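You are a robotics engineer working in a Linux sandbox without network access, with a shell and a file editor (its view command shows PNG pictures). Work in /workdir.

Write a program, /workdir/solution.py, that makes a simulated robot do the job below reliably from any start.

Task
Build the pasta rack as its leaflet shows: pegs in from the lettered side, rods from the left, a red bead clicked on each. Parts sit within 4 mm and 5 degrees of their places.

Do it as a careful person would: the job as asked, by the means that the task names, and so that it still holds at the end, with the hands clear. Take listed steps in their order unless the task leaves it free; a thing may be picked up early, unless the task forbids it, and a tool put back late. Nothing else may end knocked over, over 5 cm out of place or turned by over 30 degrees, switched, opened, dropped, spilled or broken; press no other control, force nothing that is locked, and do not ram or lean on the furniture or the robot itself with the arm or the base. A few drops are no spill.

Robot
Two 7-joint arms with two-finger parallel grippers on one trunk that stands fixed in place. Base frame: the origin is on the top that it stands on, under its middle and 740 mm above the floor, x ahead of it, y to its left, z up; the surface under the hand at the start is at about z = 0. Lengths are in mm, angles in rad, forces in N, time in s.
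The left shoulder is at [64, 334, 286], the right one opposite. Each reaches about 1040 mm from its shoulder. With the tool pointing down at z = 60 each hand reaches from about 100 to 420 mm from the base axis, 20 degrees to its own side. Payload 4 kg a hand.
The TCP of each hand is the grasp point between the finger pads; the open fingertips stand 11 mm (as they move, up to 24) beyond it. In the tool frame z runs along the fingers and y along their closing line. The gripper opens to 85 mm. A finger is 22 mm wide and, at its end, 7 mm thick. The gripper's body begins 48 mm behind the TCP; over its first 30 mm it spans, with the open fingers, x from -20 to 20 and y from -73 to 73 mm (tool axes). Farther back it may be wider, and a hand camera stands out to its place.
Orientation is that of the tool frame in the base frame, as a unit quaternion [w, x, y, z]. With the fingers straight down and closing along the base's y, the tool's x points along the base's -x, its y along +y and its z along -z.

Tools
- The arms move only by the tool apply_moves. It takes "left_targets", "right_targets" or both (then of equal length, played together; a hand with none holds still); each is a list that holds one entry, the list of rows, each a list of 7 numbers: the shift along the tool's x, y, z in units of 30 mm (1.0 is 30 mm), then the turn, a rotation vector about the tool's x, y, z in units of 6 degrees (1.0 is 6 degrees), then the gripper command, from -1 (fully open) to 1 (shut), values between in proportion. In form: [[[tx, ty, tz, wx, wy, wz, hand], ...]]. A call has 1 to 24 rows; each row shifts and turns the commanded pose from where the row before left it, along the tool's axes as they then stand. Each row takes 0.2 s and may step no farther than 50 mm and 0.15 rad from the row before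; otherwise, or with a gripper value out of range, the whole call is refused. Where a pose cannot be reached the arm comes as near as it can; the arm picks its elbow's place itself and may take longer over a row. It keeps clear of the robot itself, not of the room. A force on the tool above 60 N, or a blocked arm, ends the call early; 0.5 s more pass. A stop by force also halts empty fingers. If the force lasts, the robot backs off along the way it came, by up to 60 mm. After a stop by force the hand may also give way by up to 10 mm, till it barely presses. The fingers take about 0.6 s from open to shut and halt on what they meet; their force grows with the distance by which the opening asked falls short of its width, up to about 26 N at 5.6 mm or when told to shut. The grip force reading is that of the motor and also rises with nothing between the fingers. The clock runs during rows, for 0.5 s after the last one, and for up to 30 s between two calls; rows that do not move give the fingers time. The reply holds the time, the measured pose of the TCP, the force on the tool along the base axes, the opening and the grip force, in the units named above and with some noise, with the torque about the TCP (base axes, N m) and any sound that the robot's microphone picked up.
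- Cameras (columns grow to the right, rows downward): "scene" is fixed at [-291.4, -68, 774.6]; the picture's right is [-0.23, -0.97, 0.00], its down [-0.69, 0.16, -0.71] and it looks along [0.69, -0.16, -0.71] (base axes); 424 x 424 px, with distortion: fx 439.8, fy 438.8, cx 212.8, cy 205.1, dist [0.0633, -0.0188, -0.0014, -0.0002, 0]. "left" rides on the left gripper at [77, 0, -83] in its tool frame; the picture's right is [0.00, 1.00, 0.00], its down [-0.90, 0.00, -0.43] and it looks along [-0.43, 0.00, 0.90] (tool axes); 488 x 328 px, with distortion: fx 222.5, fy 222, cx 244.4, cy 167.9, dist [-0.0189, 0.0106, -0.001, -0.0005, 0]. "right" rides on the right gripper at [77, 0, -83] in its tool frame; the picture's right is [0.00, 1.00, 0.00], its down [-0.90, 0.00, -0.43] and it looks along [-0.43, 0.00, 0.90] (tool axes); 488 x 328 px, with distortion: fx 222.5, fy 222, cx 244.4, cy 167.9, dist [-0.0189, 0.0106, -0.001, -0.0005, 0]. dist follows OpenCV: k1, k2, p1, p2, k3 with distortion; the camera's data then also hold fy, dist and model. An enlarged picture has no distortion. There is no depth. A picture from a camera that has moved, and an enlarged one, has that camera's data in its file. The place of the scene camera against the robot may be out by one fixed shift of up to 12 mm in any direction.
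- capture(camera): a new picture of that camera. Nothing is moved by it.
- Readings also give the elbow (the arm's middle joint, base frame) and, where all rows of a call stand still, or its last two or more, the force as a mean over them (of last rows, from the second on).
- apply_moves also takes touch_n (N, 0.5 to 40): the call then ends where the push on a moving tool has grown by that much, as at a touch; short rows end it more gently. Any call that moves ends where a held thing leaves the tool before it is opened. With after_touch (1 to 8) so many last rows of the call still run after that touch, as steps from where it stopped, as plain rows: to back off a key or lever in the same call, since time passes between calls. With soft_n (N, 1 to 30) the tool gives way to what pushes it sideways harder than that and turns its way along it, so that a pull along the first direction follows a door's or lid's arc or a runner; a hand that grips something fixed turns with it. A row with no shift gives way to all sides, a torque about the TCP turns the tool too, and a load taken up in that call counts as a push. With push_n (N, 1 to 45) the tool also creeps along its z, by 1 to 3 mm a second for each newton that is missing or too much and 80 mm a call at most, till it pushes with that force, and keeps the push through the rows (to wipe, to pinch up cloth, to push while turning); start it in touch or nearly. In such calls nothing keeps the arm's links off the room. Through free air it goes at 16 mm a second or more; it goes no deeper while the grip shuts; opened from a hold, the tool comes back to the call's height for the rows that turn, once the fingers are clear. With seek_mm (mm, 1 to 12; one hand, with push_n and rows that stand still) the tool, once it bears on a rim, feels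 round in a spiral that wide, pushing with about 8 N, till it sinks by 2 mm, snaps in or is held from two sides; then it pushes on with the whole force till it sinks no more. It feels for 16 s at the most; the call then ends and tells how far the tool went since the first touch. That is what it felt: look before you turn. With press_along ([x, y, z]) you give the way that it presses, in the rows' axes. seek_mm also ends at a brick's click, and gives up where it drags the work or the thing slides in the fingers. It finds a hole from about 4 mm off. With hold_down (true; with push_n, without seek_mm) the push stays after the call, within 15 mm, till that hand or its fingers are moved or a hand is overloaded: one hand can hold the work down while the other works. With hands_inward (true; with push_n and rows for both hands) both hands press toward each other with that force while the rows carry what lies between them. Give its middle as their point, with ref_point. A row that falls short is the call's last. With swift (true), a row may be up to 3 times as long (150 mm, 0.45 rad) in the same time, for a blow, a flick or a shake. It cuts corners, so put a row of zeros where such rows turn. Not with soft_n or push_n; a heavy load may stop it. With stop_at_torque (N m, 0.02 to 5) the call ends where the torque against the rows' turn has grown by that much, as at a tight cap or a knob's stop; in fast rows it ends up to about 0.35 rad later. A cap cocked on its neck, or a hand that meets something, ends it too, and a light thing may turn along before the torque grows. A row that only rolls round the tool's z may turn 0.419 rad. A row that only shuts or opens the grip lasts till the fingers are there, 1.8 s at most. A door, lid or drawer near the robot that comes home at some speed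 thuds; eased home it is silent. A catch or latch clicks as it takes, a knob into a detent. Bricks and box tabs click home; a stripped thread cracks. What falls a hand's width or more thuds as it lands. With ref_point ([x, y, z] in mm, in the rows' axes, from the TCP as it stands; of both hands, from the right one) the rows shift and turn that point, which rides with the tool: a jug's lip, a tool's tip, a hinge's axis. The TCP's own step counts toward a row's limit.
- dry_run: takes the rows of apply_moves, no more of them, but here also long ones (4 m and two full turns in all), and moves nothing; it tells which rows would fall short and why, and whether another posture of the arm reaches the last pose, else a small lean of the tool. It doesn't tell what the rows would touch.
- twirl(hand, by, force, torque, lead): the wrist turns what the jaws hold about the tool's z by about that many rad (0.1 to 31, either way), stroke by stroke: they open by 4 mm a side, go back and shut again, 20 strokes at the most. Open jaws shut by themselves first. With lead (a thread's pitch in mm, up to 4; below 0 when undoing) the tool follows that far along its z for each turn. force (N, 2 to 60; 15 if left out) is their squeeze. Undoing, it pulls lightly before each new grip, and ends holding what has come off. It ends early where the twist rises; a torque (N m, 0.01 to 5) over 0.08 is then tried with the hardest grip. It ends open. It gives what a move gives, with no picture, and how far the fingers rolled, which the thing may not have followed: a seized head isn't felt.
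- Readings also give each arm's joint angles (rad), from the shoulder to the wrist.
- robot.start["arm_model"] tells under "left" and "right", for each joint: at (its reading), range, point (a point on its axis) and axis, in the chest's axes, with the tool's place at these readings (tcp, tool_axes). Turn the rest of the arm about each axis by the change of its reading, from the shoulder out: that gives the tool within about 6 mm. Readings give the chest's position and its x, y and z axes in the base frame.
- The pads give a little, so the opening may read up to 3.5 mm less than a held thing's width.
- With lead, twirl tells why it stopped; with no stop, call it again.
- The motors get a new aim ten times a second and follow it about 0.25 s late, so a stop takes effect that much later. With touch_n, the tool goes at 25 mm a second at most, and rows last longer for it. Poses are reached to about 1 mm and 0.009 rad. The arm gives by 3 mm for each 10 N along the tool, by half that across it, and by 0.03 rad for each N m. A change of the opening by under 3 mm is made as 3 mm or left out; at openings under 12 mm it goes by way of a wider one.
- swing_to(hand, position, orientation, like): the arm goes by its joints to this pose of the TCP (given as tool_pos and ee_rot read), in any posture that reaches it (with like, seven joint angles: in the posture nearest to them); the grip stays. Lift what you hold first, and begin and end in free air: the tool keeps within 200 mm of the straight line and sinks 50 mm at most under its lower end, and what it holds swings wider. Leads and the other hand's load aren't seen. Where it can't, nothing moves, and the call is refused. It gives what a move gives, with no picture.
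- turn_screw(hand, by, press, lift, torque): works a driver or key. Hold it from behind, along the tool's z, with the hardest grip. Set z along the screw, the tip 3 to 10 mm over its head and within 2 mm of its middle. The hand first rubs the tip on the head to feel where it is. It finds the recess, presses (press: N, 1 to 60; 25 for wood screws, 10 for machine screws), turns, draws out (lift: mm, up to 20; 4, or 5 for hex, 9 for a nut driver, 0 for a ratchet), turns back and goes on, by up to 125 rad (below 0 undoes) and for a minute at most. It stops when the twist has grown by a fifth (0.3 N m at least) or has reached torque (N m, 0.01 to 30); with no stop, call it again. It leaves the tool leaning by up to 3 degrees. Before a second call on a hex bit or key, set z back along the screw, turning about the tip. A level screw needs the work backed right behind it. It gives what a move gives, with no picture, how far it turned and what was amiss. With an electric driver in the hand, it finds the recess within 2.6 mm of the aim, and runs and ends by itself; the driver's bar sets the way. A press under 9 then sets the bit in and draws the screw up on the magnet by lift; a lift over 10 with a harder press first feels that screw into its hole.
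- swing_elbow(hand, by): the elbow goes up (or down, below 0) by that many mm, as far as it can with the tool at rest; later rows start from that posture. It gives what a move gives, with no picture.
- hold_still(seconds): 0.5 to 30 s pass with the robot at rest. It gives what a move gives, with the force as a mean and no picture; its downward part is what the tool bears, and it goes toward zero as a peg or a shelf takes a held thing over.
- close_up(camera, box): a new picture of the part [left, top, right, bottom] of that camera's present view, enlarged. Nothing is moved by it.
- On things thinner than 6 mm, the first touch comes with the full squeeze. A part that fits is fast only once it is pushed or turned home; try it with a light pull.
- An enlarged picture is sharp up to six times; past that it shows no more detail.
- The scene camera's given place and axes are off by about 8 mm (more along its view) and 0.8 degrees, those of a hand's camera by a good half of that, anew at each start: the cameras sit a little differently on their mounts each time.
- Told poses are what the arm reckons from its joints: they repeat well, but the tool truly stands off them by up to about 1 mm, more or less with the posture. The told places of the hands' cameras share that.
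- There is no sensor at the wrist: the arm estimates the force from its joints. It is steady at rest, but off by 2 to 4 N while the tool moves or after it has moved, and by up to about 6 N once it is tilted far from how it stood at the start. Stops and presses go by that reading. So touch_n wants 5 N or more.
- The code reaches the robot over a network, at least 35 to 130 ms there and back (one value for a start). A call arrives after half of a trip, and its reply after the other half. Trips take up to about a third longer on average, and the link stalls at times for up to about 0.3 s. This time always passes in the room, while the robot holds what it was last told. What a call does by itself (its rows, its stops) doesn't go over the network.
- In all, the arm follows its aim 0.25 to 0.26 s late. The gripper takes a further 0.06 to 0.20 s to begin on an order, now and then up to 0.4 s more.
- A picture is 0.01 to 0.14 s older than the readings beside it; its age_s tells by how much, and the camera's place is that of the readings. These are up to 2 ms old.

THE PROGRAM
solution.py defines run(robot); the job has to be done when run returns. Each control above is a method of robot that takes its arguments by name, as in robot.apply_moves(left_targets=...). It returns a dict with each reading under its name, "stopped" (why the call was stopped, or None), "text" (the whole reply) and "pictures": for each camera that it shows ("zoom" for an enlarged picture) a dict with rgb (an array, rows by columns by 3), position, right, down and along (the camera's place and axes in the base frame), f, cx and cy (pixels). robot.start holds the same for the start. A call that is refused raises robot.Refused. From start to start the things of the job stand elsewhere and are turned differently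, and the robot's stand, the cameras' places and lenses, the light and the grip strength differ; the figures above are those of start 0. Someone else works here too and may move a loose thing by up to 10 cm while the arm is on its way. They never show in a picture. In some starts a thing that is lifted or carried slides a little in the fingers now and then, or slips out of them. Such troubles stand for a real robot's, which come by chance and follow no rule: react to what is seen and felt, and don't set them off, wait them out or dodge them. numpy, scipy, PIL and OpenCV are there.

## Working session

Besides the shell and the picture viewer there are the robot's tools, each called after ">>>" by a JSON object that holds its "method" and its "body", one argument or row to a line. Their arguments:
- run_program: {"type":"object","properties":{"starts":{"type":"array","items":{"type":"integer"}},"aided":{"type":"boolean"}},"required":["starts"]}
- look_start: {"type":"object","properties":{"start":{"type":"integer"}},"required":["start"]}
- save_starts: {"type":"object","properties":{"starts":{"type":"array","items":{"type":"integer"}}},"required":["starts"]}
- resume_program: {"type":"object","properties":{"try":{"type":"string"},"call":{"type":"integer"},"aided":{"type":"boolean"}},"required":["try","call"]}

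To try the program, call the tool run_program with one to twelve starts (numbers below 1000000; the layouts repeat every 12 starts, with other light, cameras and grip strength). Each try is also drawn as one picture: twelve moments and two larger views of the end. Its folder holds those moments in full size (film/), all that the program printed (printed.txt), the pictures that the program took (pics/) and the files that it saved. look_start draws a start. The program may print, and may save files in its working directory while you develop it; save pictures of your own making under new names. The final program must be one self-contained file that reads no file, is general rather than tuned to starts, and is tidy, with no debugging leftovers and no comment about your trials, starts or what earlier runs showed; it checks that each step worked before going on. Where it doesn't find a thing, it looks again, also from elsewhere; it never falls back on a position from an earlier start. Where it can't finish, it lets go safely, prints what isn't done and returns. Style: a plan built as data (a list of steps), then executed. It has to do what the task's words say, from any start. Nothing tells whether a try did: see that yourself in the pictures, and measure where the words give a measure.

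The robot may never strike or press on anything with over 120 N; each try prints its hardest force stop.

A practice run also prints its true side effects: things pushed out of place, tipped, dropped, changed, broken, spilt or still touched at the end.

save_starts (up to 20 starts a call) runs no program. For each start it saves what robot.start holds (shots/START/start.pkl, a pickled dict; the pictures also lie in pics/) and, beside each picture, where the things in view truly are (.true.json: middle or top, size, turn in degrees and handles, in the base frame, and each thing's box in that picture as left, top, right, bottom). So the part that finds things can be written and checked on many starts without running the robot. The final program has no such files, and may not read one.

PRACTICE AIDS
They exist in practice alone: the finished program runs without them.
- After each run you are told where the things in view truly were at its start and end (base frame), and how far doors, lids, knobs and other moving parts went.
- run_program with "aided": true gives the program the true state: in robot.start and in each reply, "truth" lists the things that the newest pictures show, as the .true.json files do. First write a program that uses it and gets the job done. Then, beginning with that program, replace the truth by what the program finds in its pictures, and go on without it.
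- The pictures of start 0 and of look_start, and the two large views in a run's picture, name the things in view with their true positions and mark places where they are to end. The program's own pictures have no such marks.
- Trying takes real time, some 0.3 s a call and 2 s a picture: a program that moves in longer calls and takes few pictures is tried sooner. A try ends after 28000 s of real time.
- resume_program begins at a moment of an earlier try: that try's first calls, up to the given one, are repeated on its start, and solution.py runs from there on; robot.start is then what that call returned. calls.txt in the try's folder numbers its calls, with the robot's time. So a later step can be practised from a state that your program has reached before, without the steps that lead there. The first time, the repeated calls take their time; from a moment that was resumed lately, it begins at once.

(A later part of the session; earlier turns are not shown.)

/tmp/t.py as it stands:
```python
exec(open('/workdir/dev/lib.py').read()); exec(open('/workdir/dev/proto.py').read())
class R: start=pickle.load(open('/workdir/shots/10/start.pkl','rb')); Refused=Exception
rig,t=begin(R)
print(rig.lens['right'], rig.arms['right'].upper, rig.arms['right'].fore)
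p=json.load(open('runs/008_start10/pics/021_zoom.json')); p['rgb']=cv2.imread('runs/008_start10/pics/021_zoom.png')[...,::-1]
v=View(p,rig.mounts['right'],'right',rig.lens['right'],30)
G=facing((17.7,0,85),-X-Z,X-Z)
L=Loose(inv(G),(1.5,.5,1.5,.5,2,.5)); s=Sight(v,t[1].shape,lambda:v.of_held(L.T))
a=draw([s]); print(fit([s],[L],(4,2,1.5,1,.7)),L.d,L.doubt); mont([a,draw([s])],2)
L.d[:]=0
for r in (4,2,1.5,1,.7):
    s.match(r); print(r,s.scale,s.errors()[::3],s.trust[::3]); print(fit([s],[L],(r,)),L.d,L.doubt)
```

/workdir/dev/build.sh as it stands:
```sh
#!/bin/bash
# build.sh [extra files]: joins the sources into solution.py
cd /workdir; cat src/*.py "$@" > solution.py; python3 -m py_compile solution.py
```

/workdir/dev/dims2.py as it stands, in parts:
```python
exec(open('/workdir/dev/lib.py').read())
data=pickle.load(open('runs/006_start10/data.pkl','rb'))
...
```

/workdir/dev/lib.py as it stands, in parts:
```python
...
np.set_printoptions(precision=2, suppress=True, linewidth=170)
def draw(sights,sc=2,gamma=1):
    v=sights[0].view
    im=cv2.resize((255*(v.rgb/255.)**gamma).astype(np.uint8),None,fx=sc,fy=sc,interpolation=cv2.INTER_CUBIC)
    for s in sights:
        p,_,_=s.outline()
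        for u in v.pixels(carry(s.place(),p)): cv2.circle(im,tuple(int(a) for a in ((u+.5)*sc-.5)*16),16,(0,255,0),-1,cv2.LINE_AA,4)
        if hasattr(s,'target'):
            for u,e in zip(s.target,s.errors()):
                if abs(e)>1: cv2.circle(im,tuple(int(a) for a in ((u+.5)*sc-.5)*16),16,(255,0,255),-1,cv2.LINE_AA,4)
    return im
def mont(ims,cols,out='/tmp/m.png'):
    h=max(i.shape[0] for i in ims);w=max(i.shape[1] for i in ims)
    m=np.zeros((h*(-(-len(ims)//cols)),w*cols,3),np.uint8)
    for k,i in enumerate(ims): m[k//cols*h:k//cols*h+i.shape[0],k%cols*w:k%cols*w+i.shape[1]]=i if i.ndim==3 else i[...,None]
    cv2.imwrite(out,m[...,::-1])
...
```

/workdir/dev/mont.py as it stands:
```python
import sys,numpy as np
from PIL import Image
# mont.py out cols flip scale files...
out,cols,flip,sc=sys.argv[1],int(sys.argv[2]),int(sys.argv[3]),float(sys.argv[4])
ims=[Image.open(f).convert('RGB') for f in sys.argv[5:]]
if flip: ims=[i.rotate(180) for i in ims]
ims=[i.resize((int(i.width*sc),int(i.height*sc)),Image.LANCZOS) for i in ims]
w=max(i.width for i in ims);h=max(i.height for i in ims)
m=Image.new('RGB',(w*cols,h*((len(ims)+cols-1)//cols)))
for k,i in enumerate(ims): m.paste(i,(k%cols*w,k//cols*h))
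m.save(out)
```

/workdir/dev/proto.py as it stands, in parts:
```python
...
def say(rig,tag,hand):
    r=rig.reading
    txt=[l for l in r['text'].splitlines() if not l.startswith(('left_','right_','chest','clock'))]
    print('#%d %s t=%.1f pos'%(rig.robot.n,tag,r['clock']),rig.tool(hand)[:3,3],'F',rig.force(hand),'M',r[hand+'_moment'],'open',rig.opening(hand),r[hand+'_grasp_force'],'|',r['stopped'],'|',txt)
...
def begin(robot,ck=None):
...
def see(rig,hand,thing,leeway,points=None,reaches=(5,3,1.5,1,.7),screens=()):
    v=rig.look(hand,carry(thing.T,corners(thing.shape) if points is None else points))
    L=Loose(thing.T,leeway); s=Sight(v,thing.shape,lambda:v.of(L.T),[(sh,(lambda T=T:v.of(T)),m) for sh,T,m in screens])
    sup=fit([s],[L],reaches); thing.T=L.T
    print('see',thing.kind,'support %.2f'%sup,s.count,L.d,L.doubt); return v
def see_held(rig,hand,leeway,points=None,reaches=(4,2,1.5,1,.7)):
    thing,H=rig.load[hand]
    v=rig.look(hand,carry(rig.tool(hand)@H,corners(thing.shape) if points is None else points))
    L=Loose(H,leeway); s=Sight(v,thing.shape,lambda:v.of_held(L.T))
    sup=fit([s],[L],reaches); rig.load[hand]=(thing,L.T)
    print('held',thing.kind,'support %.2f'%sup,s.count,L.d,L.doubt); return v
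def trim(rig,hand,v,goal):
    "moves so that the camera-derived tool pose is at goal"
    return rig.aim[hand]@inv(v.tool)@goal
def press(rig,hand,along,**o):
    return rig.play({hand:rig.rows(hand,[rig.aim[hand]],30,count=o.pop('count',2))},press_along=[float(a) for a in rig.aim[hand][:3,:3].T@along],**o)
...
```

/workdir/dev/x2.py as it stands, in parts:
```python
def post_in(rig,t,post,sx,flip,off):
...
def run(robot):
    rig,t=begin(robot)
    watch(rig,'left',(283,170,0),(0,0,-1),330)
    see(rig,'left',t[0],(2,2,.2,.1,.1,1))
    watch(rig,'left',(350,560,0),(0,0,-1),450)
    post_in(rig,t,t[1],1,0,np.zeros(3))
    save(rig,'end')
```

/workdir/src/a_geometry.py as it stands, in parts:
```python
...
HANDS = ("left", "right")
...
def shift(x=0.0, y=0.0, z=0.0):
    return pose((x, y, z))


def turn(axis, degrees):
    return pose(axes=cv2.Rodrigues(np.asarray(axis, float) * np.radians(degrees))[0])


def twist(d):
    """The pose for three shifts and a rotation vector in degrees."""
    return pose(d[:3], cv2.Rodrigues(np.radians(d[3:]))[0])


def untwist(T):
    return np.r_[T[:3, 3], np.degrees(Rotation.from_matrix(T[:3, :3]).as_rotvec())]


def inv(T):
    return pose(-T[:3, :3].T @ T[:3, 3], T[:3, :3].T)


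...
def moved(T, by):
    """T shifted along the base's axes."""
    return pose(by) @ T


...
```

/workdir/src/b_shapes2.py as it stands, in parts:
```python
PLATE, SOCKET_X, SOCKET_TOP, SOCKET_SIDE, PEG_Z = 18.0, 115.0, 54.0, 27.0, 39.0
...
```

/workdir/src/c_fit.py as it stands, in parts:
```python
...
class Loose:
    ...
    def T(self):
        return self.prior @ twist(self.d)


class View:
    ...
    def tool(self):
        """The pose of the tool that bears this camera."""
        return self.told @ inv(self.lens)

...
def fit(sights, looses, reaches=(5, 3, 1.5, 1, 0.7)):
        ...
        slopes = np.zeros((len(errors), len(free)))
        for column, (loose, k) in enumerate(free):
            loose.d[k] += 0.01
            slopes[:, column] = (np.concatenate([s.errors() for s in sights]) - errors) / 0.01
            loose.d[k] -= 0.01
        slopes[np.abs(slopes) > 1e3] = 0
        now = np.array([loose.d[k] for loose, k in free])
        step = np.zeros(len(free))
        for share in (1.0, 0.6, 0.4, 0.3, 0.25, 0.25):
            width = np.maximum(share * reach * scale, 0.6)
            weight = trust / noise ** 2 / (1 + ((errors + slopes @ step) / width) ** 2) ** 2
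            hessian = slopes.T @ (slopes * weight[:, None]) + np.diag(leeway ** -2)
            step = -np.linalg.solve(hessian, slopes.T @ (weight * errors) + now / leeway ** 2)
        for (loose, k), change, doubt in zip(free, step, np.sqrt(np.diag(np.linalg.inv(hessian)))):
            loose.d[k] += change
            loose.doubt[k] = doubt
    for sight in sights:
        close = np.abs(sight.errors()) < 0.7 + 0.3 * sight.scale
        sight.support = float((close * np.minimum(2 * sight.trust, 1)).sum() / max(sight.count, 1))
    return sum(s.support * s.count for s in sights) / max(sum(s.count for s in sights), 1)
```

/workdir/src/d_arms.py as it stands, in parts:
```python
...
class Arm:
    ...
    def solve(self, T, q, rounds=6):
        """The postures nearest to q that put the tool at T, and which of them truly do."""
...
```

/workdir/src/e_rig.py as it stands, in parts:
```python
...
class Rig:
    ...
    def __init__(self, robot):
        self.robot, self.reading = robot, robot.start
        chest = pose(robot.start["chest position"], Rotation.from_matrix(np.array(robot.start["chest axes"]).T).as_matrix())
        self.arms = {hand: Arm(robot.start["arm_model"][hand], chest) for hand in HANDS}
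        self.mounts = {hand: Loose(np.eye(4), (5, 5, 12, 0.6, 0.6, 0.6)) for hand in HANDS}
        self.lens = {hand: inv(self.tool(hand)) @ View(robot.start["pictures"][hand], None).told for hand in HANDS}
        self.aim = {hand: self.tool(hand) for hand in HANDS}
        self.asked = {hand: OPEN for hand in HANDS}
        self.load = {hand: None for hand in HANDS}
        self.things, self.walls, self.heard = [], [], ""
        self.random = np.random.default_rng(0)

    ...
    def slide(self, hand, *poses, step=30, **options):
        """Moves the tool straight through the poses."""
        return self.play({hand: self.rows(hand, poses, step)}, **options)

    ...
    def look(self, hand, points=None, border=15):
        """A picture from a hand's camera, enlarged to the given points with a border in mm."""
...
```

```bash
cd /workdir; python3 - <<'EOF'
import re
s=open('src/c_fit.py').read()
old=s[s.index("        for share in (1.0, 0.6"):s.index("        for (loose, k), change, doubt")]
new='''        for share, pull in ((1.0, 0.1), (0.6, 0.1), (0.4, 0.1), (0.3, 0.1), (0.25, 0.1), (0.25, 1.0)):
            width = np.maximum(share * reach * scale, 0.6 + 0.1 * scale)
            weight = trust / noise ** 2 / (1 + ((errors + slopes @ step) / width) ** 2) ** 2
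            hessian = slopes.T @ (slopes * weight[:, None]) + np.diag(pull / leeway ** 2)
            step = -np.linalg.solve(hessian, slopes.T @ (weight * errors) + pull * now / leeway ** 2)
'''
open('src/c_fit.py','w').write(s.replace(old,new))
s=open('src/e_rig.py').read()
s=s.replace('''        self.aim = {hand: self.tool(hand) for hand in HANDS}
''','''        for lens in self.lens.values():
            lens[1, 3] = 0.0
        self.aim = {hand: self.tool(hand) for hand in HANDS}
''')
open('src/e_rig.py','w').write(s)
s=open('dev/x2.py').read()
s=s.replace("post_in(rig,t,t[1],1,0,","post_in(rig,t,t[1],1,180,").replace("(1.5,.5,1.5,.5,2,.5)","(1.5,1,1.5,1,1.5,.5)")
open('dev/x2.py','w').write(s)
EOF
python3 /tmp/t.py | tail -12;  dev/build.sh dev/proto.py dev/x2.py
```

```text
 [  0.     0.     0.     1.  ]] 420.81769211857056 314.44406497817704
1.0 [-0.41  0.31 -0.34  0.09 -0.51  0.05] [1.05 0.25 0.77 0.37 1.71 0.49]
4 3.116993593050574 [ 0.18  0.05 -0.09 -0.21  2.09  2.05  1.85  1.62  0.8   0.55  0.97  0.75  0.53  0.37  0.    0.03] [1. 1. 1. 1. 1. 1. 1. 1. 1. 1. 1. 1. 1. 1. 1. 1.]
1.0 [-0.47  0.34 -0.38  0.12 -0.49  0.05] [1.04 0.24 0.75 0.36 1.67 0.49]
2 3.1009904847929652 [ 0.2   0.11  0.03 -0.03  0.94  0.92  0.73  0.54 -0.29 -0.49  0.2   0.04 -0.06 -0.17 -0.42 -0.3 ] [1. 1. 1. 1. 1. 1. 1. 1. 1. 1. 1. 1. 1. 1. 1. 1.]
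1.0 [-0.45  0.34 -0.37  0.11 -0.5   0.05] [1.04 0.24 0.75 0.36 1.68 0.49]
1.5 3.101408495440485 [ 0.19  0.12  0.03 -0.03  0.96  0.94  0.74  0.55 -0.27 -0.49  0.21  0.05 -0.06 -0.17 -0.44 -0.32] [1. 1. 1. 1. 1. 1. 1. 1. 1. 1. 1. 1. 1. 1. 1. 1.]
1.0 [-0.43  0.33 -0.36  0.11 -0.51  0.05] [1.05 0.25 0.76 0.36 1.69 0.49]
1 3.1017844824094225 [ 0.2   0.11  0.02 -0.05  0.99  0.96  0.76  0.56 -0.26 -0.49  0.22  0.07 -0.06 -0.16 -0.44 -0.32] [1. 1. 1. 1. 1. 1. 1. 1. 1. 1. 1. 1. 1. 1. 1. 1.]
1.0 [-0.41  0.32 -0.34  0.09 -0.51  0.05] [1.05 0.25 0.77 0.37 1.71 0.49]
0.7 3.102449605370932 [ 0.2   0.11  0.01 -0.07  1.05  0.99  0.8   0.59 -0.24 -0.48  0.25  0.09 -0.04 -0.14 -0.44 -0.31] [1. 1. 1. 1. 1. 1. 1. 1. 1. 1. 1. 1. 1. 1. 1. 1.]
1.0 [-0.41  0.31 -0.34  0.09 -0.51  0.05] [1.05 0.25 0.77 0.37 1.71 0.49]
```

>>> {"method": "run_program", "body": {
  "starts": [10]
}}

```text
start 10: the program ran to its end; ended at 48 s after 31 calls; force stops 0; side effects: none; picture: runs/009_start10/film.png
truly, at the start (base frame, mm): rack foot middle [283.0, 58.0, 27.0], turned -94.0 degrees; rack post middle [521.0, -237.0, 9.0], turned 92.0 degrees; cross bar middle [393.0, -183.0, 22.0], turned 2.0 degrees; locking peg middle [249.0, -380.0, 8.0], turned -95.0 degrees; rack post middle [460.0, -289.0, 9.0], turned 92.0 degrees; cross bar middle [334.0, -255.0, 22.0], turned -6.0 degrees; locking peg middle [324.0, -465.0, 8.0], turned -72.0 degrees; drying rod middle [257.0, 393.0, 19.0], turned 0.0 degrees; drying rod middle [303.0, 392.0, 19.0], turned 0.0 degrees; drying rod middle [349.0, 392.0, 19.0], turned 0.0 degrees; drying rod middle [395.0, 392.0, 19.0], turned 0.0 degrees; drying rod middle [441.0, 392.0, 19.0], turned 0.0 degrees; end bead middle [257.0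, -128.0, 11.0], turned -57.0 degrees; end bead middle [88.0, -181.0, 11.0], turned -26.0 degrees; end bead middle [146.0, -208.0, 11.0], turned -114.0 degrees; end bead middle [142.0, -350.0, 11.0], turned -123.0 degrees
truly, at the end (base frame, mm): rack foot middle [283.0, 58.0, 27.0], turned -94.0 degrees; rack post middle [275.0, -57.0, 135.0], turned -94.0 degrees; cross bar middle [393.0, -183.0, 22.0], turned 2.0 degrees; locking peg middle [249.0, -380.0, 8.0], turned -95.0 degrees; rack post middle [460.0, -289.0, 9.0], turned 92.0 degrees; cross bar middle [334.0, -255.0, 22.0], turned -6.0 degrees; locking peg middle [324.0, -465.0, 8.0], turned -72.0 degrees; drying rod middle [257.0, 393.0, 19.0], turned 0.0 degrees; drying rod middle [303.0, 392.0, 19.0], turned 0.0 degrees; drying rod middle [349.0, 392.0, 19.0], turned 0.0 degrees; drying rod middle [395.0, 392.0, 19.0], turned 0.0 degrees; drying rod middle [441.0, 392.0, 19.0], turned 0.0 degrees; end bead middle [257.0, -128.0, 11.0], turned -57.0 degrees; end bead middle [88.0, -181.0, 11.0], turned -26.0 degrees; end bead middle [146.0, -208.0, 11.0], turned -114.0 degrees; end bead middle [133.0, -302.0, 11.0], turned 43.0 degrees
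see foot support 0.99 467 [ 0.02 -0.29 -0.17 -0.01 -0.02 -0.02] [0.15 0.11 0.17 0.09 0.09 0.06]
pick way 2.3787712167459394
see post support 1.00 120 [-0.   -0.66 -0.15 -0.07 -0.    0.  ] [0.29 0.33 0.71 0.18 0.2  0.2 ]
#14 at t=24.0 pos [ 519.9 -205.6   26.5] F [ 1.1  1.1 -2.4] M [0.08, 0.06, 0.01] open 55.2 0.1 | None | ["right joints allow a turn about the tool's z of: [5.76, -2.269]"]
#15 shut t=25.8 pos [ 519.9 -205.9   26.6] F [ 1.1  0.5 -1.9] M [0.27, 0.04, -0.01] open 30.0 44.8 | None | ["right joints allow a turn about the tool's z of: [5.76, -2.269]"]
#16 lifted t=27.4 pos [ 519.1 -205.7   87.1] F [ 0.4  1.8 -3.9] M [0.24, 0.04, -0.11] open 30.0 44.3 | None | ["right joints allow a turn about the tool's z of: [5.76, -2.269]"]
held post support 1.00 48 [-0.45  0.44 -0.59 -0.03 -0.26  0.02] [1.03 0.33 0.76 0.51 1.36 0.5 ]
place way 2.5934485115660784
#21 above t=37.3 pos [277.3 -38.9 150. ] F [-0.3 -0.7  0.6] M [0.17, 0.01, -0.03] open 30.0 44.3 | None | ["right joints allow a turn about the tool's z of: [4.363, -3.316]"]
see foot support 0.81 159 [-1.2   0.19 -0.01  0.01 -0.   -0.  ] [0.38 0.77 0.18 0.09 0.09 0.4 ]
held post support 1.00 48 [ 0.36 -0.09  0.32  0.02  0.29 -0.01] [1.02 0.33 0.75 0.52 1.35 0.5 ]
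#24 ready t=38.7 pos [275.8 -38.4 142.5] F [ 0.5 -0.2 -0.5] M [-0.08, 0.09, -0.05] open 30.0 44.4 | None | ["right joints allow a turn about the tool's z of: [4.014, -3.316]"]
error [ 0.28  0.78  0.85  0.04 -0.3  -0.12]
CHECKPOINT post1 25
#26 seek t=44.2 pos [276.4 -38.6 104.4] F [-0.1 -1.4  0.1] M [0.14, 0.02, -0.07] open 30.0 44.2 | stopped in row 2 (right hand): it sank and bears again, or is held from two sides; the commanded pose is now the measured one | ["right joints allow a turn about the tool's z of: [3.84, -3.491]", 'the right tool went since the first touch: [0.3, -0.4, -34.3]', 'stopped in row 2 (right hand): it sank and bears again, or is held from two sides; the commanded pose is now the measured one']
post in foot [-116.21   -0.19   19.93   -0.03    0.75    0.21]
#29 away t=47.0 pos [279.5  11.3 152.9] F [ 0.2 -1.1 -0.4] M [-0.16, -0.1, 0.0] open 50.1 0.2 | None | ["right joints allow a turn about the tool's z of: [4.189, -3.142]"]
see post support 0.77 126 [ 0.76  0.48 -4.75  0.04 -0.43  0.04] [1.5  0.53 1.41 0.24 0.78 0.99]
CHECKPOINT end 31
```

```bash
cd /workdir; ls runs/009_start10/pics/*.png; python3 dev/mont.py /tmp/m.png 3 0 1.2 $(ls runs/009_start10/pics/*.png | tail -6)
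```

```text
runs/009_start10/pics/000_left.png
runs/009_start10/pics/000_right.png
runs/009_start10/pics/000_scene.png
runs/009_start10/pics/003_zoom.png
runs/009_start10/pics/015_zoom.png
runs/009_start10/pics/021_zoom.png
runs/009_start10/pics/028_zoom.png
runs/009_start10/pics/029_zoom.png
runs/009_start10/pics/031_right.png
runs/009_start10/pics/034_right.png
runs/009_start10/pics/037_right.png
runs/009_start10/pics/038_zoom.png
```

View /tmp/m.png

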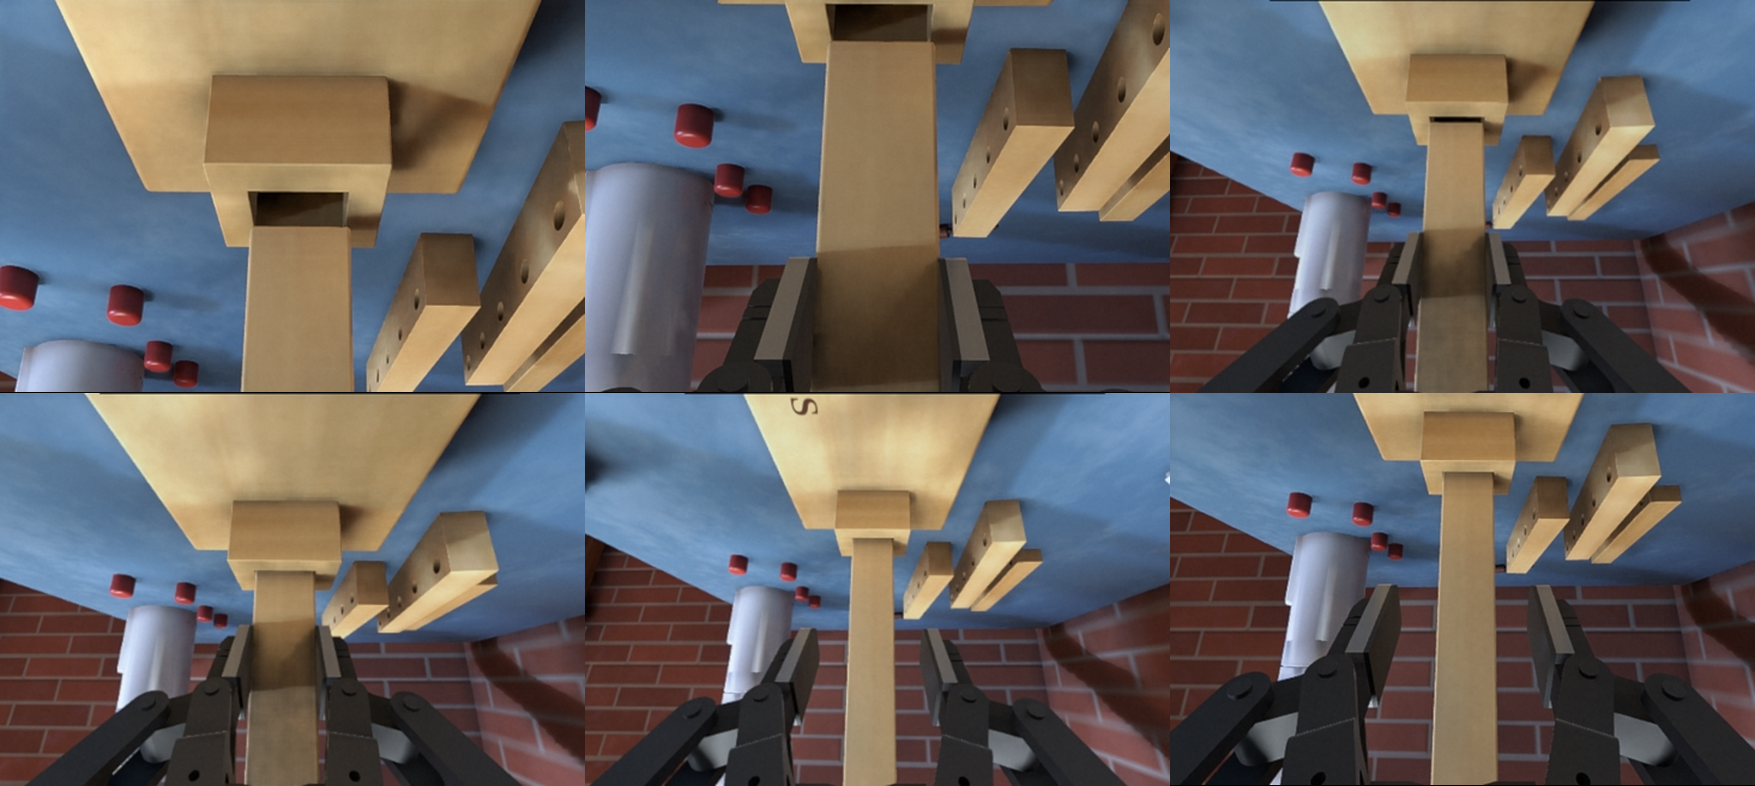

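```bash
cd /workdir; cat > dev/x3.py <<'EOF'
def run(robot):
    rig,t=begin(robot,'/workdir/runs/009_start10/ck_post1.pkl'); hand='right'; foot=t[0]; post=t[1]; sx=1
    goal=lambda h,e=np.eye(4): foot.T@shift(sx*SOCKET_X,0,SOCKET_TOP+h)@turn(Z,180)@e@inv(rig.load[hand][1])
    for e in [(1.5,0,0,0,0,0),(0,1.5,0,0,0,0),(-2,-2,0,0,0,0),(0,0,0,0,0,1.5),(1,1,0,0,0,3),(1,-1,0,2,0,0),(1,1,0,0,2.5,0),(3,0,0,0,0,0)]:
        rig.slide(hand,goal(12),step=10)
        v=see(rig,hand,foot,(2,2,.2,.1,.1,1),points=[(sx*SOCKET_X+a,b,c) for a in (-30,30) for b in (-40,40) for c in (18,90)],screens=[(post.shape,rig.tool(hand)@rig.load[hand][1],2)])
        v=see_held(rig,hand,(1.5,1,1.5,1,1.5,.5),points=[(0,0,0),(0,0,80)])
        rig.slide(hand,trim(rig,hand,v,goal(3,twist(np.array(e,float)))),step=5); t0=rig.reading['clock']
        press(rig,hand,-Z,push_n=12,seek_mm=4); print(e,rig.reading['clock']-t0,rig.reading['text'].splitlines()[-2:])
        v=rig.look(hand); print('post in foot',untwist(inv(foot.T@turn(Z,180))@v.tool@rig.load[hand][1]))
        rig.slide(hand,moved(rig.aim[hand],45*Z),step=6)
EOF
dev/build.sh dev/proto.py dev/x3.py
```

```text
(no output)
```

>>> {"method": "resume_program", "body": {
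  "try": "009_start10",
  "call": 25
}}

```text
start 10: the program ran to its end; ended at 166 s after 56 calls; force stops 0; side effects: pr post0 is still touched; picture: runs/010_start10/film.png
truly, at the start (base frame, mm): rack foot middle [283.0, 58.0, 27.0], turned -94.0 degrees; rack post middle [521.0, -237.0, 9.0], turned 92.0 degrees; cross bar middle [393.0, -183.0, 22.0], turned 2.0 degrees; locking peg middle [249.0, -380.0, 8.0], turned -95.0 degrees; rack post middle [460.0, -289.0, 9.0], turned 92.0 degrees; cross bar middle [334.0, -255.0, 22.0], turned -6.0 degrees; locking peg middle [324.0, -465.0, 8.0], turned -72.0 degrees; drying rod middle [257.0, 393.0, 19.0], turned 0.0 degrees; drying rod middle [303.0, 392.0, 19.0], turned 0.0 degrees; drying rod middle [349.0, 392.0, 19.0], turned 0.0 degrees; drying rod middle [395.0, 392.0, 19.0], turned 0.0 degrees; drying rod middle [441.0, 392.0, 19.0], turned 0.0 degrees; end bead middle [257.0, -128.0, 11.0], turned -57.0 degrees; end bead middle [88.0, -181.0, 11.0], turned -26.0 degrees; end bead middle [146.0, -208.0, 11.0], turned -114.0 degrees; end bead middle [142.0, -350.0, 11.0], turned -123.0 degrees
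truly, at the end (base frame, mm): rack foot middle [287.0, 48.0, 27.0], turned -96.0 degrees; rack post middle [275.0, -65.0, 181.0], turned -96.0 degrees; cross bar middle [393.0, -183.0, 22.0], turned 2.0 degrees; locking peg middle [249.0, -380.0, 8.0], turned -95.0 degrees; rack post middle [460.0, -289.0, 9.0], turned 92.0 degrees; cross bar middle [334.0, -255.0, 22.0], turned -6.0 degrees; locking peg middle [324.0, -465.0, 8.0], turned -72.0 degrees; drying rod middle [257.0, 393.0, 19.0], turned 0.0 degrees; drying rod middle [303.0, 392.0, 19.0], turned 0.0 degrees; drying rod middle [349.0, 392.0, 19.0], turned 0.0 degrees; drying rod middle [395.0, 392.0, 19.0], turned 0.0 degrees; drying rod middle [441.0, 392.0, 19.0], turned 0.0 degrees; end bead middle [257.0, -128.0, 11.0], turned -57.0 degrees; end bead middle [88.0, -181.0, 11.0], turned -26.0 degrees; end bead middle [146.0, -208.0, 11.0], turned -114.0 degrees; end bead middle [133.0, -302.0, 11.0], turned 43.0 degrees
sured one']
post in foot [-116.13    0.04   44.01   -0.03    0.68   -0.  ]
see foot support 0.55 155 [ 0.09  0.46  0.04 -0.   -0.02 -0.18] [0.52 0.86 0.18 0.1  0.09 0.43]
held post support 0.52 52 [ 0.87  0.38 -1.2   0.24  0.24  0.  ] [1.2  0.49 0.98 0.65 1.48 0.5 ]
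(0, 0, 0, 0, 0, 1.5) 11.099999999999994 ['chest axes: [[1.0, 0.0, 0.0], [0.0, 1.0, 0.0], [0.0, 0.0, 1.0]]', 'stopped in row 2 (right hand): it sank and bears again, or is held from two sides; the commanded pose is now the measured one']
post in foot [-117.34   -1.62   41.45    0.28    1.05    0.22]
see foot support 0.56 155 [-0.51  1.61 -0.01  0.    0.    0.33] [0.5  0.87 0.18 0.1  0.09 0.44]
held post support 0.57 56 [ 1.33  0.16 -1.66  0.27  0.31  0.  ] [1.18 0.43 0.99 0.54 1.48 0.5 ]
(1, 1, 0, 0, 0, 3) 15.0 ['chest axes: [[1.0, 0.0, 0.0], [0.0, 1.0, 0.0], [0.0, 0.0, 1.0]]', 'stopped in row 2 (right hand): it sank and bears again, or is held from two sides; the commanded pose is now the measured one']
post in foot [-117.86    1.29   39.39   -0.25    1.87   -0.03]
see foot support 0.54 152 [ 0.05  0.14 -0.01  0.01  0.01 -0.12] [0.49 0.91 0.18 0.1  0.09 0.45]
held post support 0.50 56 [ 0.88 -0.04 -1.03 -0.06  0.15  0.  ] [1.17 0.5  1.   0.6  1.48 0.5 ]
(1, -1, 0, 2, 0, 0) 8.399999999999991 ['chest axes: [[1.0, 0.0, 0.0], [0.0, 1.0, 0.0], [0.0, 0.0, 1.0]]', 'stopped in row 2 (right hand): it sank and bears again, or is held from two sides; the commanded pose is now the measured one']
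post in foot [-117.53    1.74   34.82    0.99    0.44   -0.14]
see foot support 0.54 152 [ 0.6  -0.15  0.03  0.   -0.01 -0.17] [0.48 0.91 0.19 0.1  0.09 0.45]
held post support 0.53 58 [ 0.58 -0.14 -0.76 -0.07 -0.03 -0.  ] [1.14 0.5  0.98 0.57 1.41 0.49]
(1, 1, 0, 0, 2.5, 0) 6.200000000000017 ['chest axes: [[1.0, 0.0, 0.0], [0.0, 1.0, 0.0], [0.0, 0.0, 1.0]]', 'stopped in row 2 (right hand): it sank and bears again, or is held from two sides; the commanded pose is now the measured one']
post in foot [-117.84    2.17   37.05   -0.54    3.04   -0.23]
see foot support 0.52 150 [-0.26 -0.61  0.02  0.   -0.01 -0.32] [0.48 0.94 0.19 0.1  0.09 0.46]
held post support 0.53 58 [ 0.7   0.01 -0.82 -0.09  0.11  0.01] [1.15 0.5  1.01 0.57 1.48 0.49]
(3, 0, 0, 0, 0, 0) 15.5 ['chest axes: [[1.0, 0.0, 0.0], [0.0, 1.0, 0.0], [0.0, 0.0, 1.0]]', 'stopped in row 2 (right hand): it sank and bears again, or is held from two sides; the commanded pose is now the measured one']
post in foot [-117.79    2.45   10.29    0.16   -0.17   -0.12]
```

```bash
cd /workdir; cut -c1-150 runs/010_start10/printed.txt | head -14; ls runs/010_start10/pics/*.png | wc -l; python3 dev/mont.py /tmp/m.png 4 0 0.9 $(ls runs/010_start10/pics/*.png | tail -24 | head -16)
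```

```text
see foot support 0.80 158 [ 0.16 -0.23  0.04  0.   -0.02 -0.03] [0.4  0.77 0.18 0.09 0.09 0.4 ]
held post support 1.00 48 [ 0.18 -0.02  0.16 -0.01  0.14 -0.01] [1.01 0.32 0.75 0.5  1.35 0.5 ]
(1.5, 0, 0, 0, 0, 0) 20.4 ['chest position: [0.1, -0.1, 285.8]', 'chest axes: [[1.0, 0.0, 0.0001], [0.0, 1.0, 0.0], [-0.0001, 0.0, 1.0]]']
post in foot [-112.94    0.23   19.93    0.41    0.48   -1.22]
see foot support 0.52 159 [-1.36  3.76  0.02  0.01 -0.02 -0.56] [0.55 0.85 0.18 0.1  0.09 0.43]
held post support 0.53 48 [ 0.73 -0.58 -1.58 -0.03  0.02 -0.02] [1.2  0.57 0.91 0.71 1.45 0.5 ]
(0, 1.5, 0, 0, 0, 0) 5.1000000000000085 ['chest axes: [[1.0, 0.0, 0.0], [0.0, 1.0, 0.0], [0.0, 0.0, 1.0]]', 'stopped in row 2 (right hand): it sank an
post in foot [-117.62   -0.49   46.29   -0.18    0.35   -0.69]
see foot support 0.54 158 [-0.11  0.87  0.02  0.   -0.01 -0.63] [0.52 0.83 0.18 0.1  0.09 0.42]
held post support 0.57 52 [ 1.38  1.24 -2.13  0.05  0.34  0.03] [1.21 0.45 0.96 0.62 1.48 0.5 ]
(-2, -2, 0, 0, 0, 0) 5.700000000000003 ['chest axes: [[1.0, 0.0, 0.0], [0.0, 1.0, 0.0], [0.0, 0.0, 1.0]]', 'stopped in row 2 (right hand): it sank and
post in foot [-116.13    0.04   44.01   -0.03    0.68   -0.  ]
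see foot support 0.55 155 [ 0.09  0.46  0.04 -0.   -0.02 -0.18] [0.52 0.86 0.18 0.1  0.09 0.43]
held post support 0.52 52 [ 0.87  0.38 -1.2   0.24  0.24  0.  ] [1.2  0.49 0.98 0.65 1.48 0.5 ]
25
```

View /tmp/m.png

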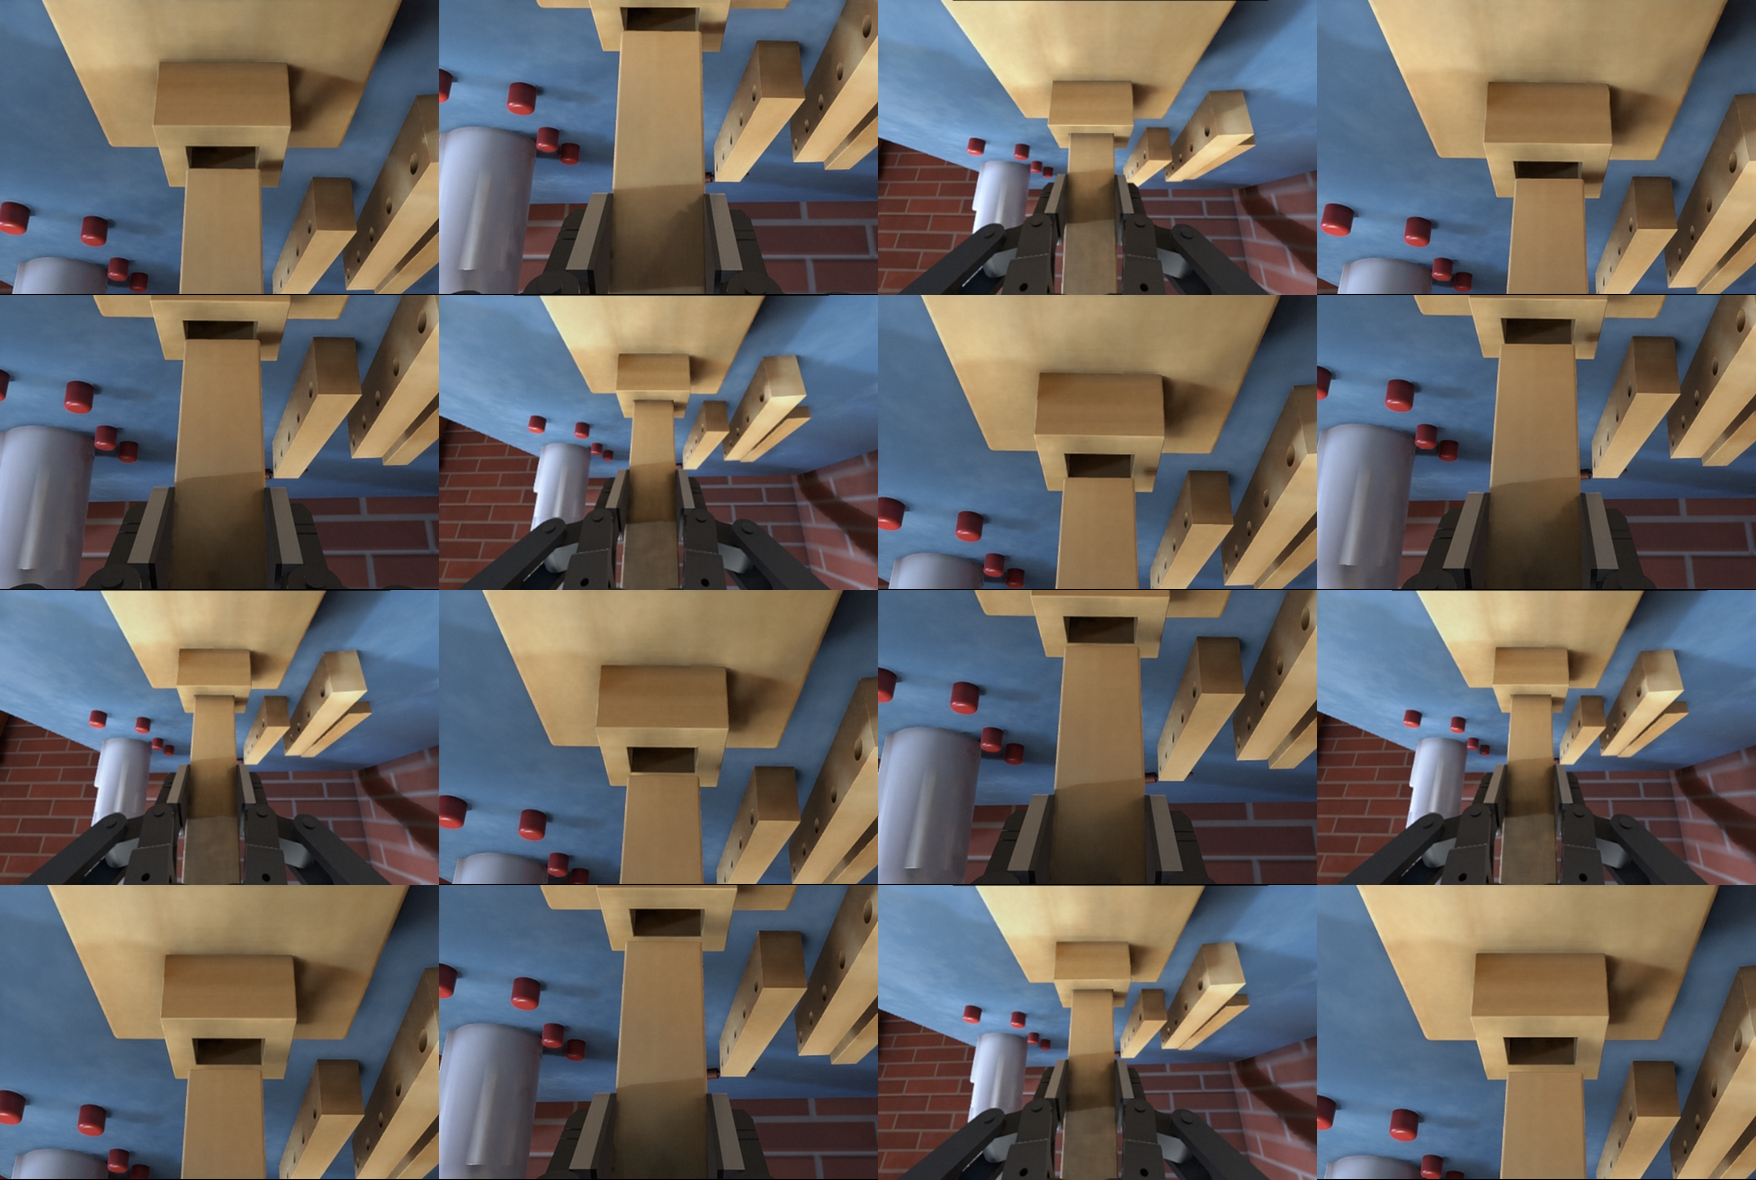

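```bash
cd /workdir; python3 - <<'EOF'
s=open('dev/proto.py').read()
lib=open('dev/lib.py').read()
s+='\n'+lib[lib.index('def draw'):lib.index('def mont')]+'''
def overlay(rig,sights,tag): cv2.imwrite('ov_%03d_%s.png'%(rig.robot.n,tag),draw(sights)[...,::-1])
'''
s=s.replace("print('see',thing.kind,","overlay(rig,[s],thing.kind); print('see',thing.kind,").replace("print('held',thing.kind,","overlay(rig,[s],'held'); print('held',thing.kind,")
s=s.replace("""if not l.startswith(('left_','right_','chest','clock'))]""","""if not l.startswith(('left_','right_','chest','clock','stopped')) and 'joints allow' not in l]""")
open('dev/proto.py','w').write(s)
s=open('dev/x3.py').read()
s=s.replace("print(e,rig.reading['clock']-t0,rig.reading['text'].splitlines()[-2:])","say(rig,str(e),hand)").replace("[(1.5,0,0,0,0,0),(0,1.5,0,0,0,0),(-2,-2,0,0,0,0),(0,0,0,0,0,1.5),(1,1,0,0,0,3),(1,-1,0,2,0,0),(1,1,0,0,2.5,0),(3,0,0,0,0,0)]","[(1.5,0,0,0,0,0),(0,1.5,0,0,0,0),(0,0,0,0,0,0)]").replace("        rig.slide(hand,moved(rig.aim[hand],45*Z),step=6)","        for k in range(5): rig.slide(hand,moved(rig.aim[hand],9*Z),step=6); say(rig,'up',hand)")
open('dev/x3.py','w').write(s)
EOF
dev/build.sh dev/proto.py dev/x3.py
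```

```text
(no output)
```

>>> {"method": "resume_program", "body": {
  "try": "009_start10",
  "call": 25
}}

```text
start 10: the program ran to its end; ended at 122 s after 33 calls; force stops 0; side effects: pr post0 is still touched; picture: runs/011_start10/film.png
truly, at the start (base frame, mm): rack foot middle [283.0, 58.0, 27.0], turned -94.0 degrees; rack post middle [521.0, -237.0, 9.0], turned 92.0 degrees; cross bar middle [393.0, -183.0, 22.0], turned 2.0 degrees; locking peg middle [249.0, -380.0, 8.0], turned -95.0 degrees; rack post middle [460.0, -289.0, 9.0], turned 92.0 degrees; cross bar middle [334.0, -255.0, 22.0], turned -6.0 degrees; locking peg middle [324.0, -465.0, 8.0], turned -72.0 degrees; drying rod middle [257.0, 393.0, 19.0], turned 0.0 degrees; drying rod middle [303.0, 392.0, 19.0], turned 0.0 degrees; drying rod middle [349.0, 392.0, 19.0], turned 0.0 degrees; drying rod middle [395.0, 392.0, 19.0], turned 0.0 degrees; drying rod middle [441.0, 392.0, 19.0], turned 0.0 degrees; end bead middle [257.0, -128.0, 11.0], turned -57.0 degrees; end bead middle [88.0, -181.0, 11.0], turned -26.0 degrees; end bead middle [146.0, -208.0, 11.0], turned -114.0 degrees; end bead middle [142.0, -350.0, 11.0], turned -123.0 degrees
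truly, at the end (base frame, mm): rack foot middle [290.0, 44.0, 27.0], turned -94.0 degrees; rack post middle [269.0, -59.0, 211.0], turned -95.0 degrees; cross bar middle [393.0, -183.0, 22.0], turned 2.0 degrees; locking peg middle [249.0, -380.0, 8.0], turned -95.0 degrees; rack post middle [460.0, -289.0, 9.0], turned 92.0 degrees; cross bar middle [334.0, -255.0, 22.0], turned -6.0 degrees; locking peg middle [324.0, -465.0, 8.0], turned -72.0 degrees; drying rod middle [257.0, 393.0, 19.0], turned 0.0 degrees; drying rod middle [303.0, 392.0, 19.0], turned 0.0 degrees; drying rod middle [349.0, 392.0, 19.0], turned 0.0 degrees; drying rod middle [395.0, 392.0, 19.0], turned 0.0 degrees; drying rod middle [441.0, 392.0, 19.0], turned 0.0 degrees; end bead middle [257.0, -128.0, 11.0], turned -57.0 degrees; end bead middle [88.0, -181.0, 11.0], turned -26.0 degrees; end bead middle [146.0, -208.0, 11.0], turned -114.0 degrees; end bead middle [133.0, -302.0, 11.0], turned 43.0 degrees
  -0.23   -0.11   -0.86]
#32 up t=62.4 pos [277.4 -45.1 110.3] F [ 1.1  1.8 -1.4] M [0.17, 0.01, -0.29] open 30.0 44.2 | None | []
#33 up t=63.4 pos [277.  -45.8 119.6] F [-0.4 -0.4 -2.5] M [-0.1, -0.03, -0.28] open 30.0 44.4 | None | []
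#34 up t=64.5 pos [277.3 -45.8 129.2] F [-0.5 -1.4 -1.5] M [-0.01, -0.11, -0.11] open 30.0 44.7 | None | []
#35 up t=65.5 pos [277.3 -46.1 138.4] F [ 0.3 -2.  -1. ] M [0.09, 0.03, -0.16] open 30.0 44.3 | None | []
#36 up t=66.6 pos [277.4 -46.3 147.2] F [ 0.6 -1.7 -1.3] M [0.0, 0.1, -0.13] open 30.0 44.0 | None | []
see foot support 0.81 158 [ 5.2   2.    0.08  0.01 -0.02 -0.53] [0.4  0.79 0.18 0.1  0.09 0.41]
held post support 0.98 48 [ 0.44  0.15 -0.03  0.11  0.18  0.  ] [1.01 0.33 0.76 0.52 1.35 0.5 ]
#41 (0, 1.5, 0, 0, 0, 0) t=91.5 pos [281.2 -49.7 103.5] F [-2.4  6.5  5.5] M [-0.3, 0.11, 0.28] open 30.0 45.0 | None | ['the right tool went since the first touch: [5.7, -4.9, -0.8]']
post in foot [-119.19   -5.02   18.51    0.08   -0.4     0.18]
#43 up t=92.7 pos [282.8 -53.9 109.6] F [ 0.3 -0.8 -1.3] M [-0.08, -0.06, 0.08] open 30.0 44.5 | None | []
#44 up t=93.7 pos [282.7 -54.2 119.7] F [ 0.7 -0.6 -0.9] M [0.01, 0.08, 0.0] open 30.0 43.9 | None | []
#45 up t=94.7 pos [282.8 -54.3 128.6] F [ 0.1 -0.5 -1.2] M [0.06, -0.06, -0.06] open 30.0 44.5 | None | []
#46 up t=95.8 pos [282.5 -54.4 137.3] F [ 0.3 -0.5 -1.2] M [-0.01, -0.08, 0.08] open 30.0 44.5 | None | []
#47 up t=96.8 pos [282.7 -54.1 146.7] F [ 0.2 -1.2 -2.1] M [-0.02, 0.02, -0.03] open 30.0 44.6 | None | []
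see foot support 0.17 160 [-3.27 -2.11 -0.04  0.    0.01 -1.01] [0.6  1.41 0.2  0.1  0.1  0.66]
held post support 0.96 48 [-0.17  0.11  0.94  0.06  0.09  0.  ] [1.02 0.34 0.76 0.52 1.35 0.5 ]
#52 (0, 0, 0, 0, 0, 0) t=116.9 pos [273.2 -41.1 137.4] F [ 3.1 -1.5  5.8] M [-0.18, -0.06, -0.04] open 30.0 44.6 | None | ['the right tool went since the first touch: [0.2, -0.6, 0.2]']
post in foot [-114.72   -0.45   53.75   -0.27    0.15   -0.56]
#54 up t=118.1 pos [270.9 -41.4 143.2] F [ 0.7 -1.1 -2.1] M [0.03, 0.08, -0.15] open 30.0 44.2 | None | []
#55 up t=119.1 pos [271.  -40.6 153.1] F [ 0.4 -1.4 -1.5] M [0.06, 0.11, 0.07] open 30.0 44.0 | None | []
#56 up t=120.2 pos [270.7 -40.7 161.4] F [ 0.1 -1.3 -1.2] M [0.08, 0.06, -0.01] open 30.0 44.1 | None | []
#57 up t=121.2 pos [270.9 -41.2 170.7] F [ 0.1 -1.2 -1.4] M [0.0, 0.03, 0.04] open 30.0 44.7 | None | []
#58 up t=122.2 pos [270.9 -41.3 180. ] F [ 0.1 -2.  -0.4] M [0.16, 0.0, -0.04] open 30.0 44.6 | None | []
```

```bash
cd /workdir; cut -c1-220 runs/011_start10/printed.txt | head -8; ls runs/011_start10/ov*; python3 dev/mont.py /tmp/m.png 3 0 0.6 runs/011_start10/ov*
```

```text
see foot support 0.81 160 [ 0.13 -0.24  0.04  0.   -0.02 -0.03] [0.4  0.77 0.18 0.09 0.09 0.4 ]
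held post support 1.00 48 [ 0.19 -0.02  0.17 -0.02  0.14 -0.01] [1.01 0.32 0.75 0.5  1.35 0.5 ]
#30 (1.5, 0, 0, 0, 0, 0) t=61.2 pos [278.9 -42.1 104.5] F [4.8 4.9 5. ] M [-0.26, 0.18, -0.24] open 30.0 44.3 | None | ['the right tool went since the first touch: [3.1, -4.0, 0.0]']
post in foot [-117.99   -3.06   19.79   -0.23   -0.11   -0.86]
#32 up t=62.4 pos [277.4 -45.1 110.3] F [ 1.1  1.8 -1.4] M [0.17, 0.01, -0.29] open 30.0 44.2 | None | []
#33 up t=63.4 pos [277.  -45.8 119.6] F [-0.4 -0.4 -2.5] M [-0.1, -0.03, -0.28] open 30.0 44.4 | None | []
#34 up t=64.5 pos [277.3 -45.8 129.2] F [-0.5 -1.4 -1.5] M [-0.01, -0.11, -0.11] open 30.0 44.7 | None | []
#35 up t=65.5 pos [277.3 -46.1 138.4] F [ 0.3 -2.  -1. ] M [0.09, 0.03, -0.16] open 30.0 44.3 | None | []
runs/011_start10/ov_027_foot.png
runs/011_start10/ov_028_held.png
runs/011_start10/ov_038_foot.png
runs/011_start10/ov_039_held.png
runs/011_start10/ov_049_foot.png
runs/011_start10/ov_050_held.png
```

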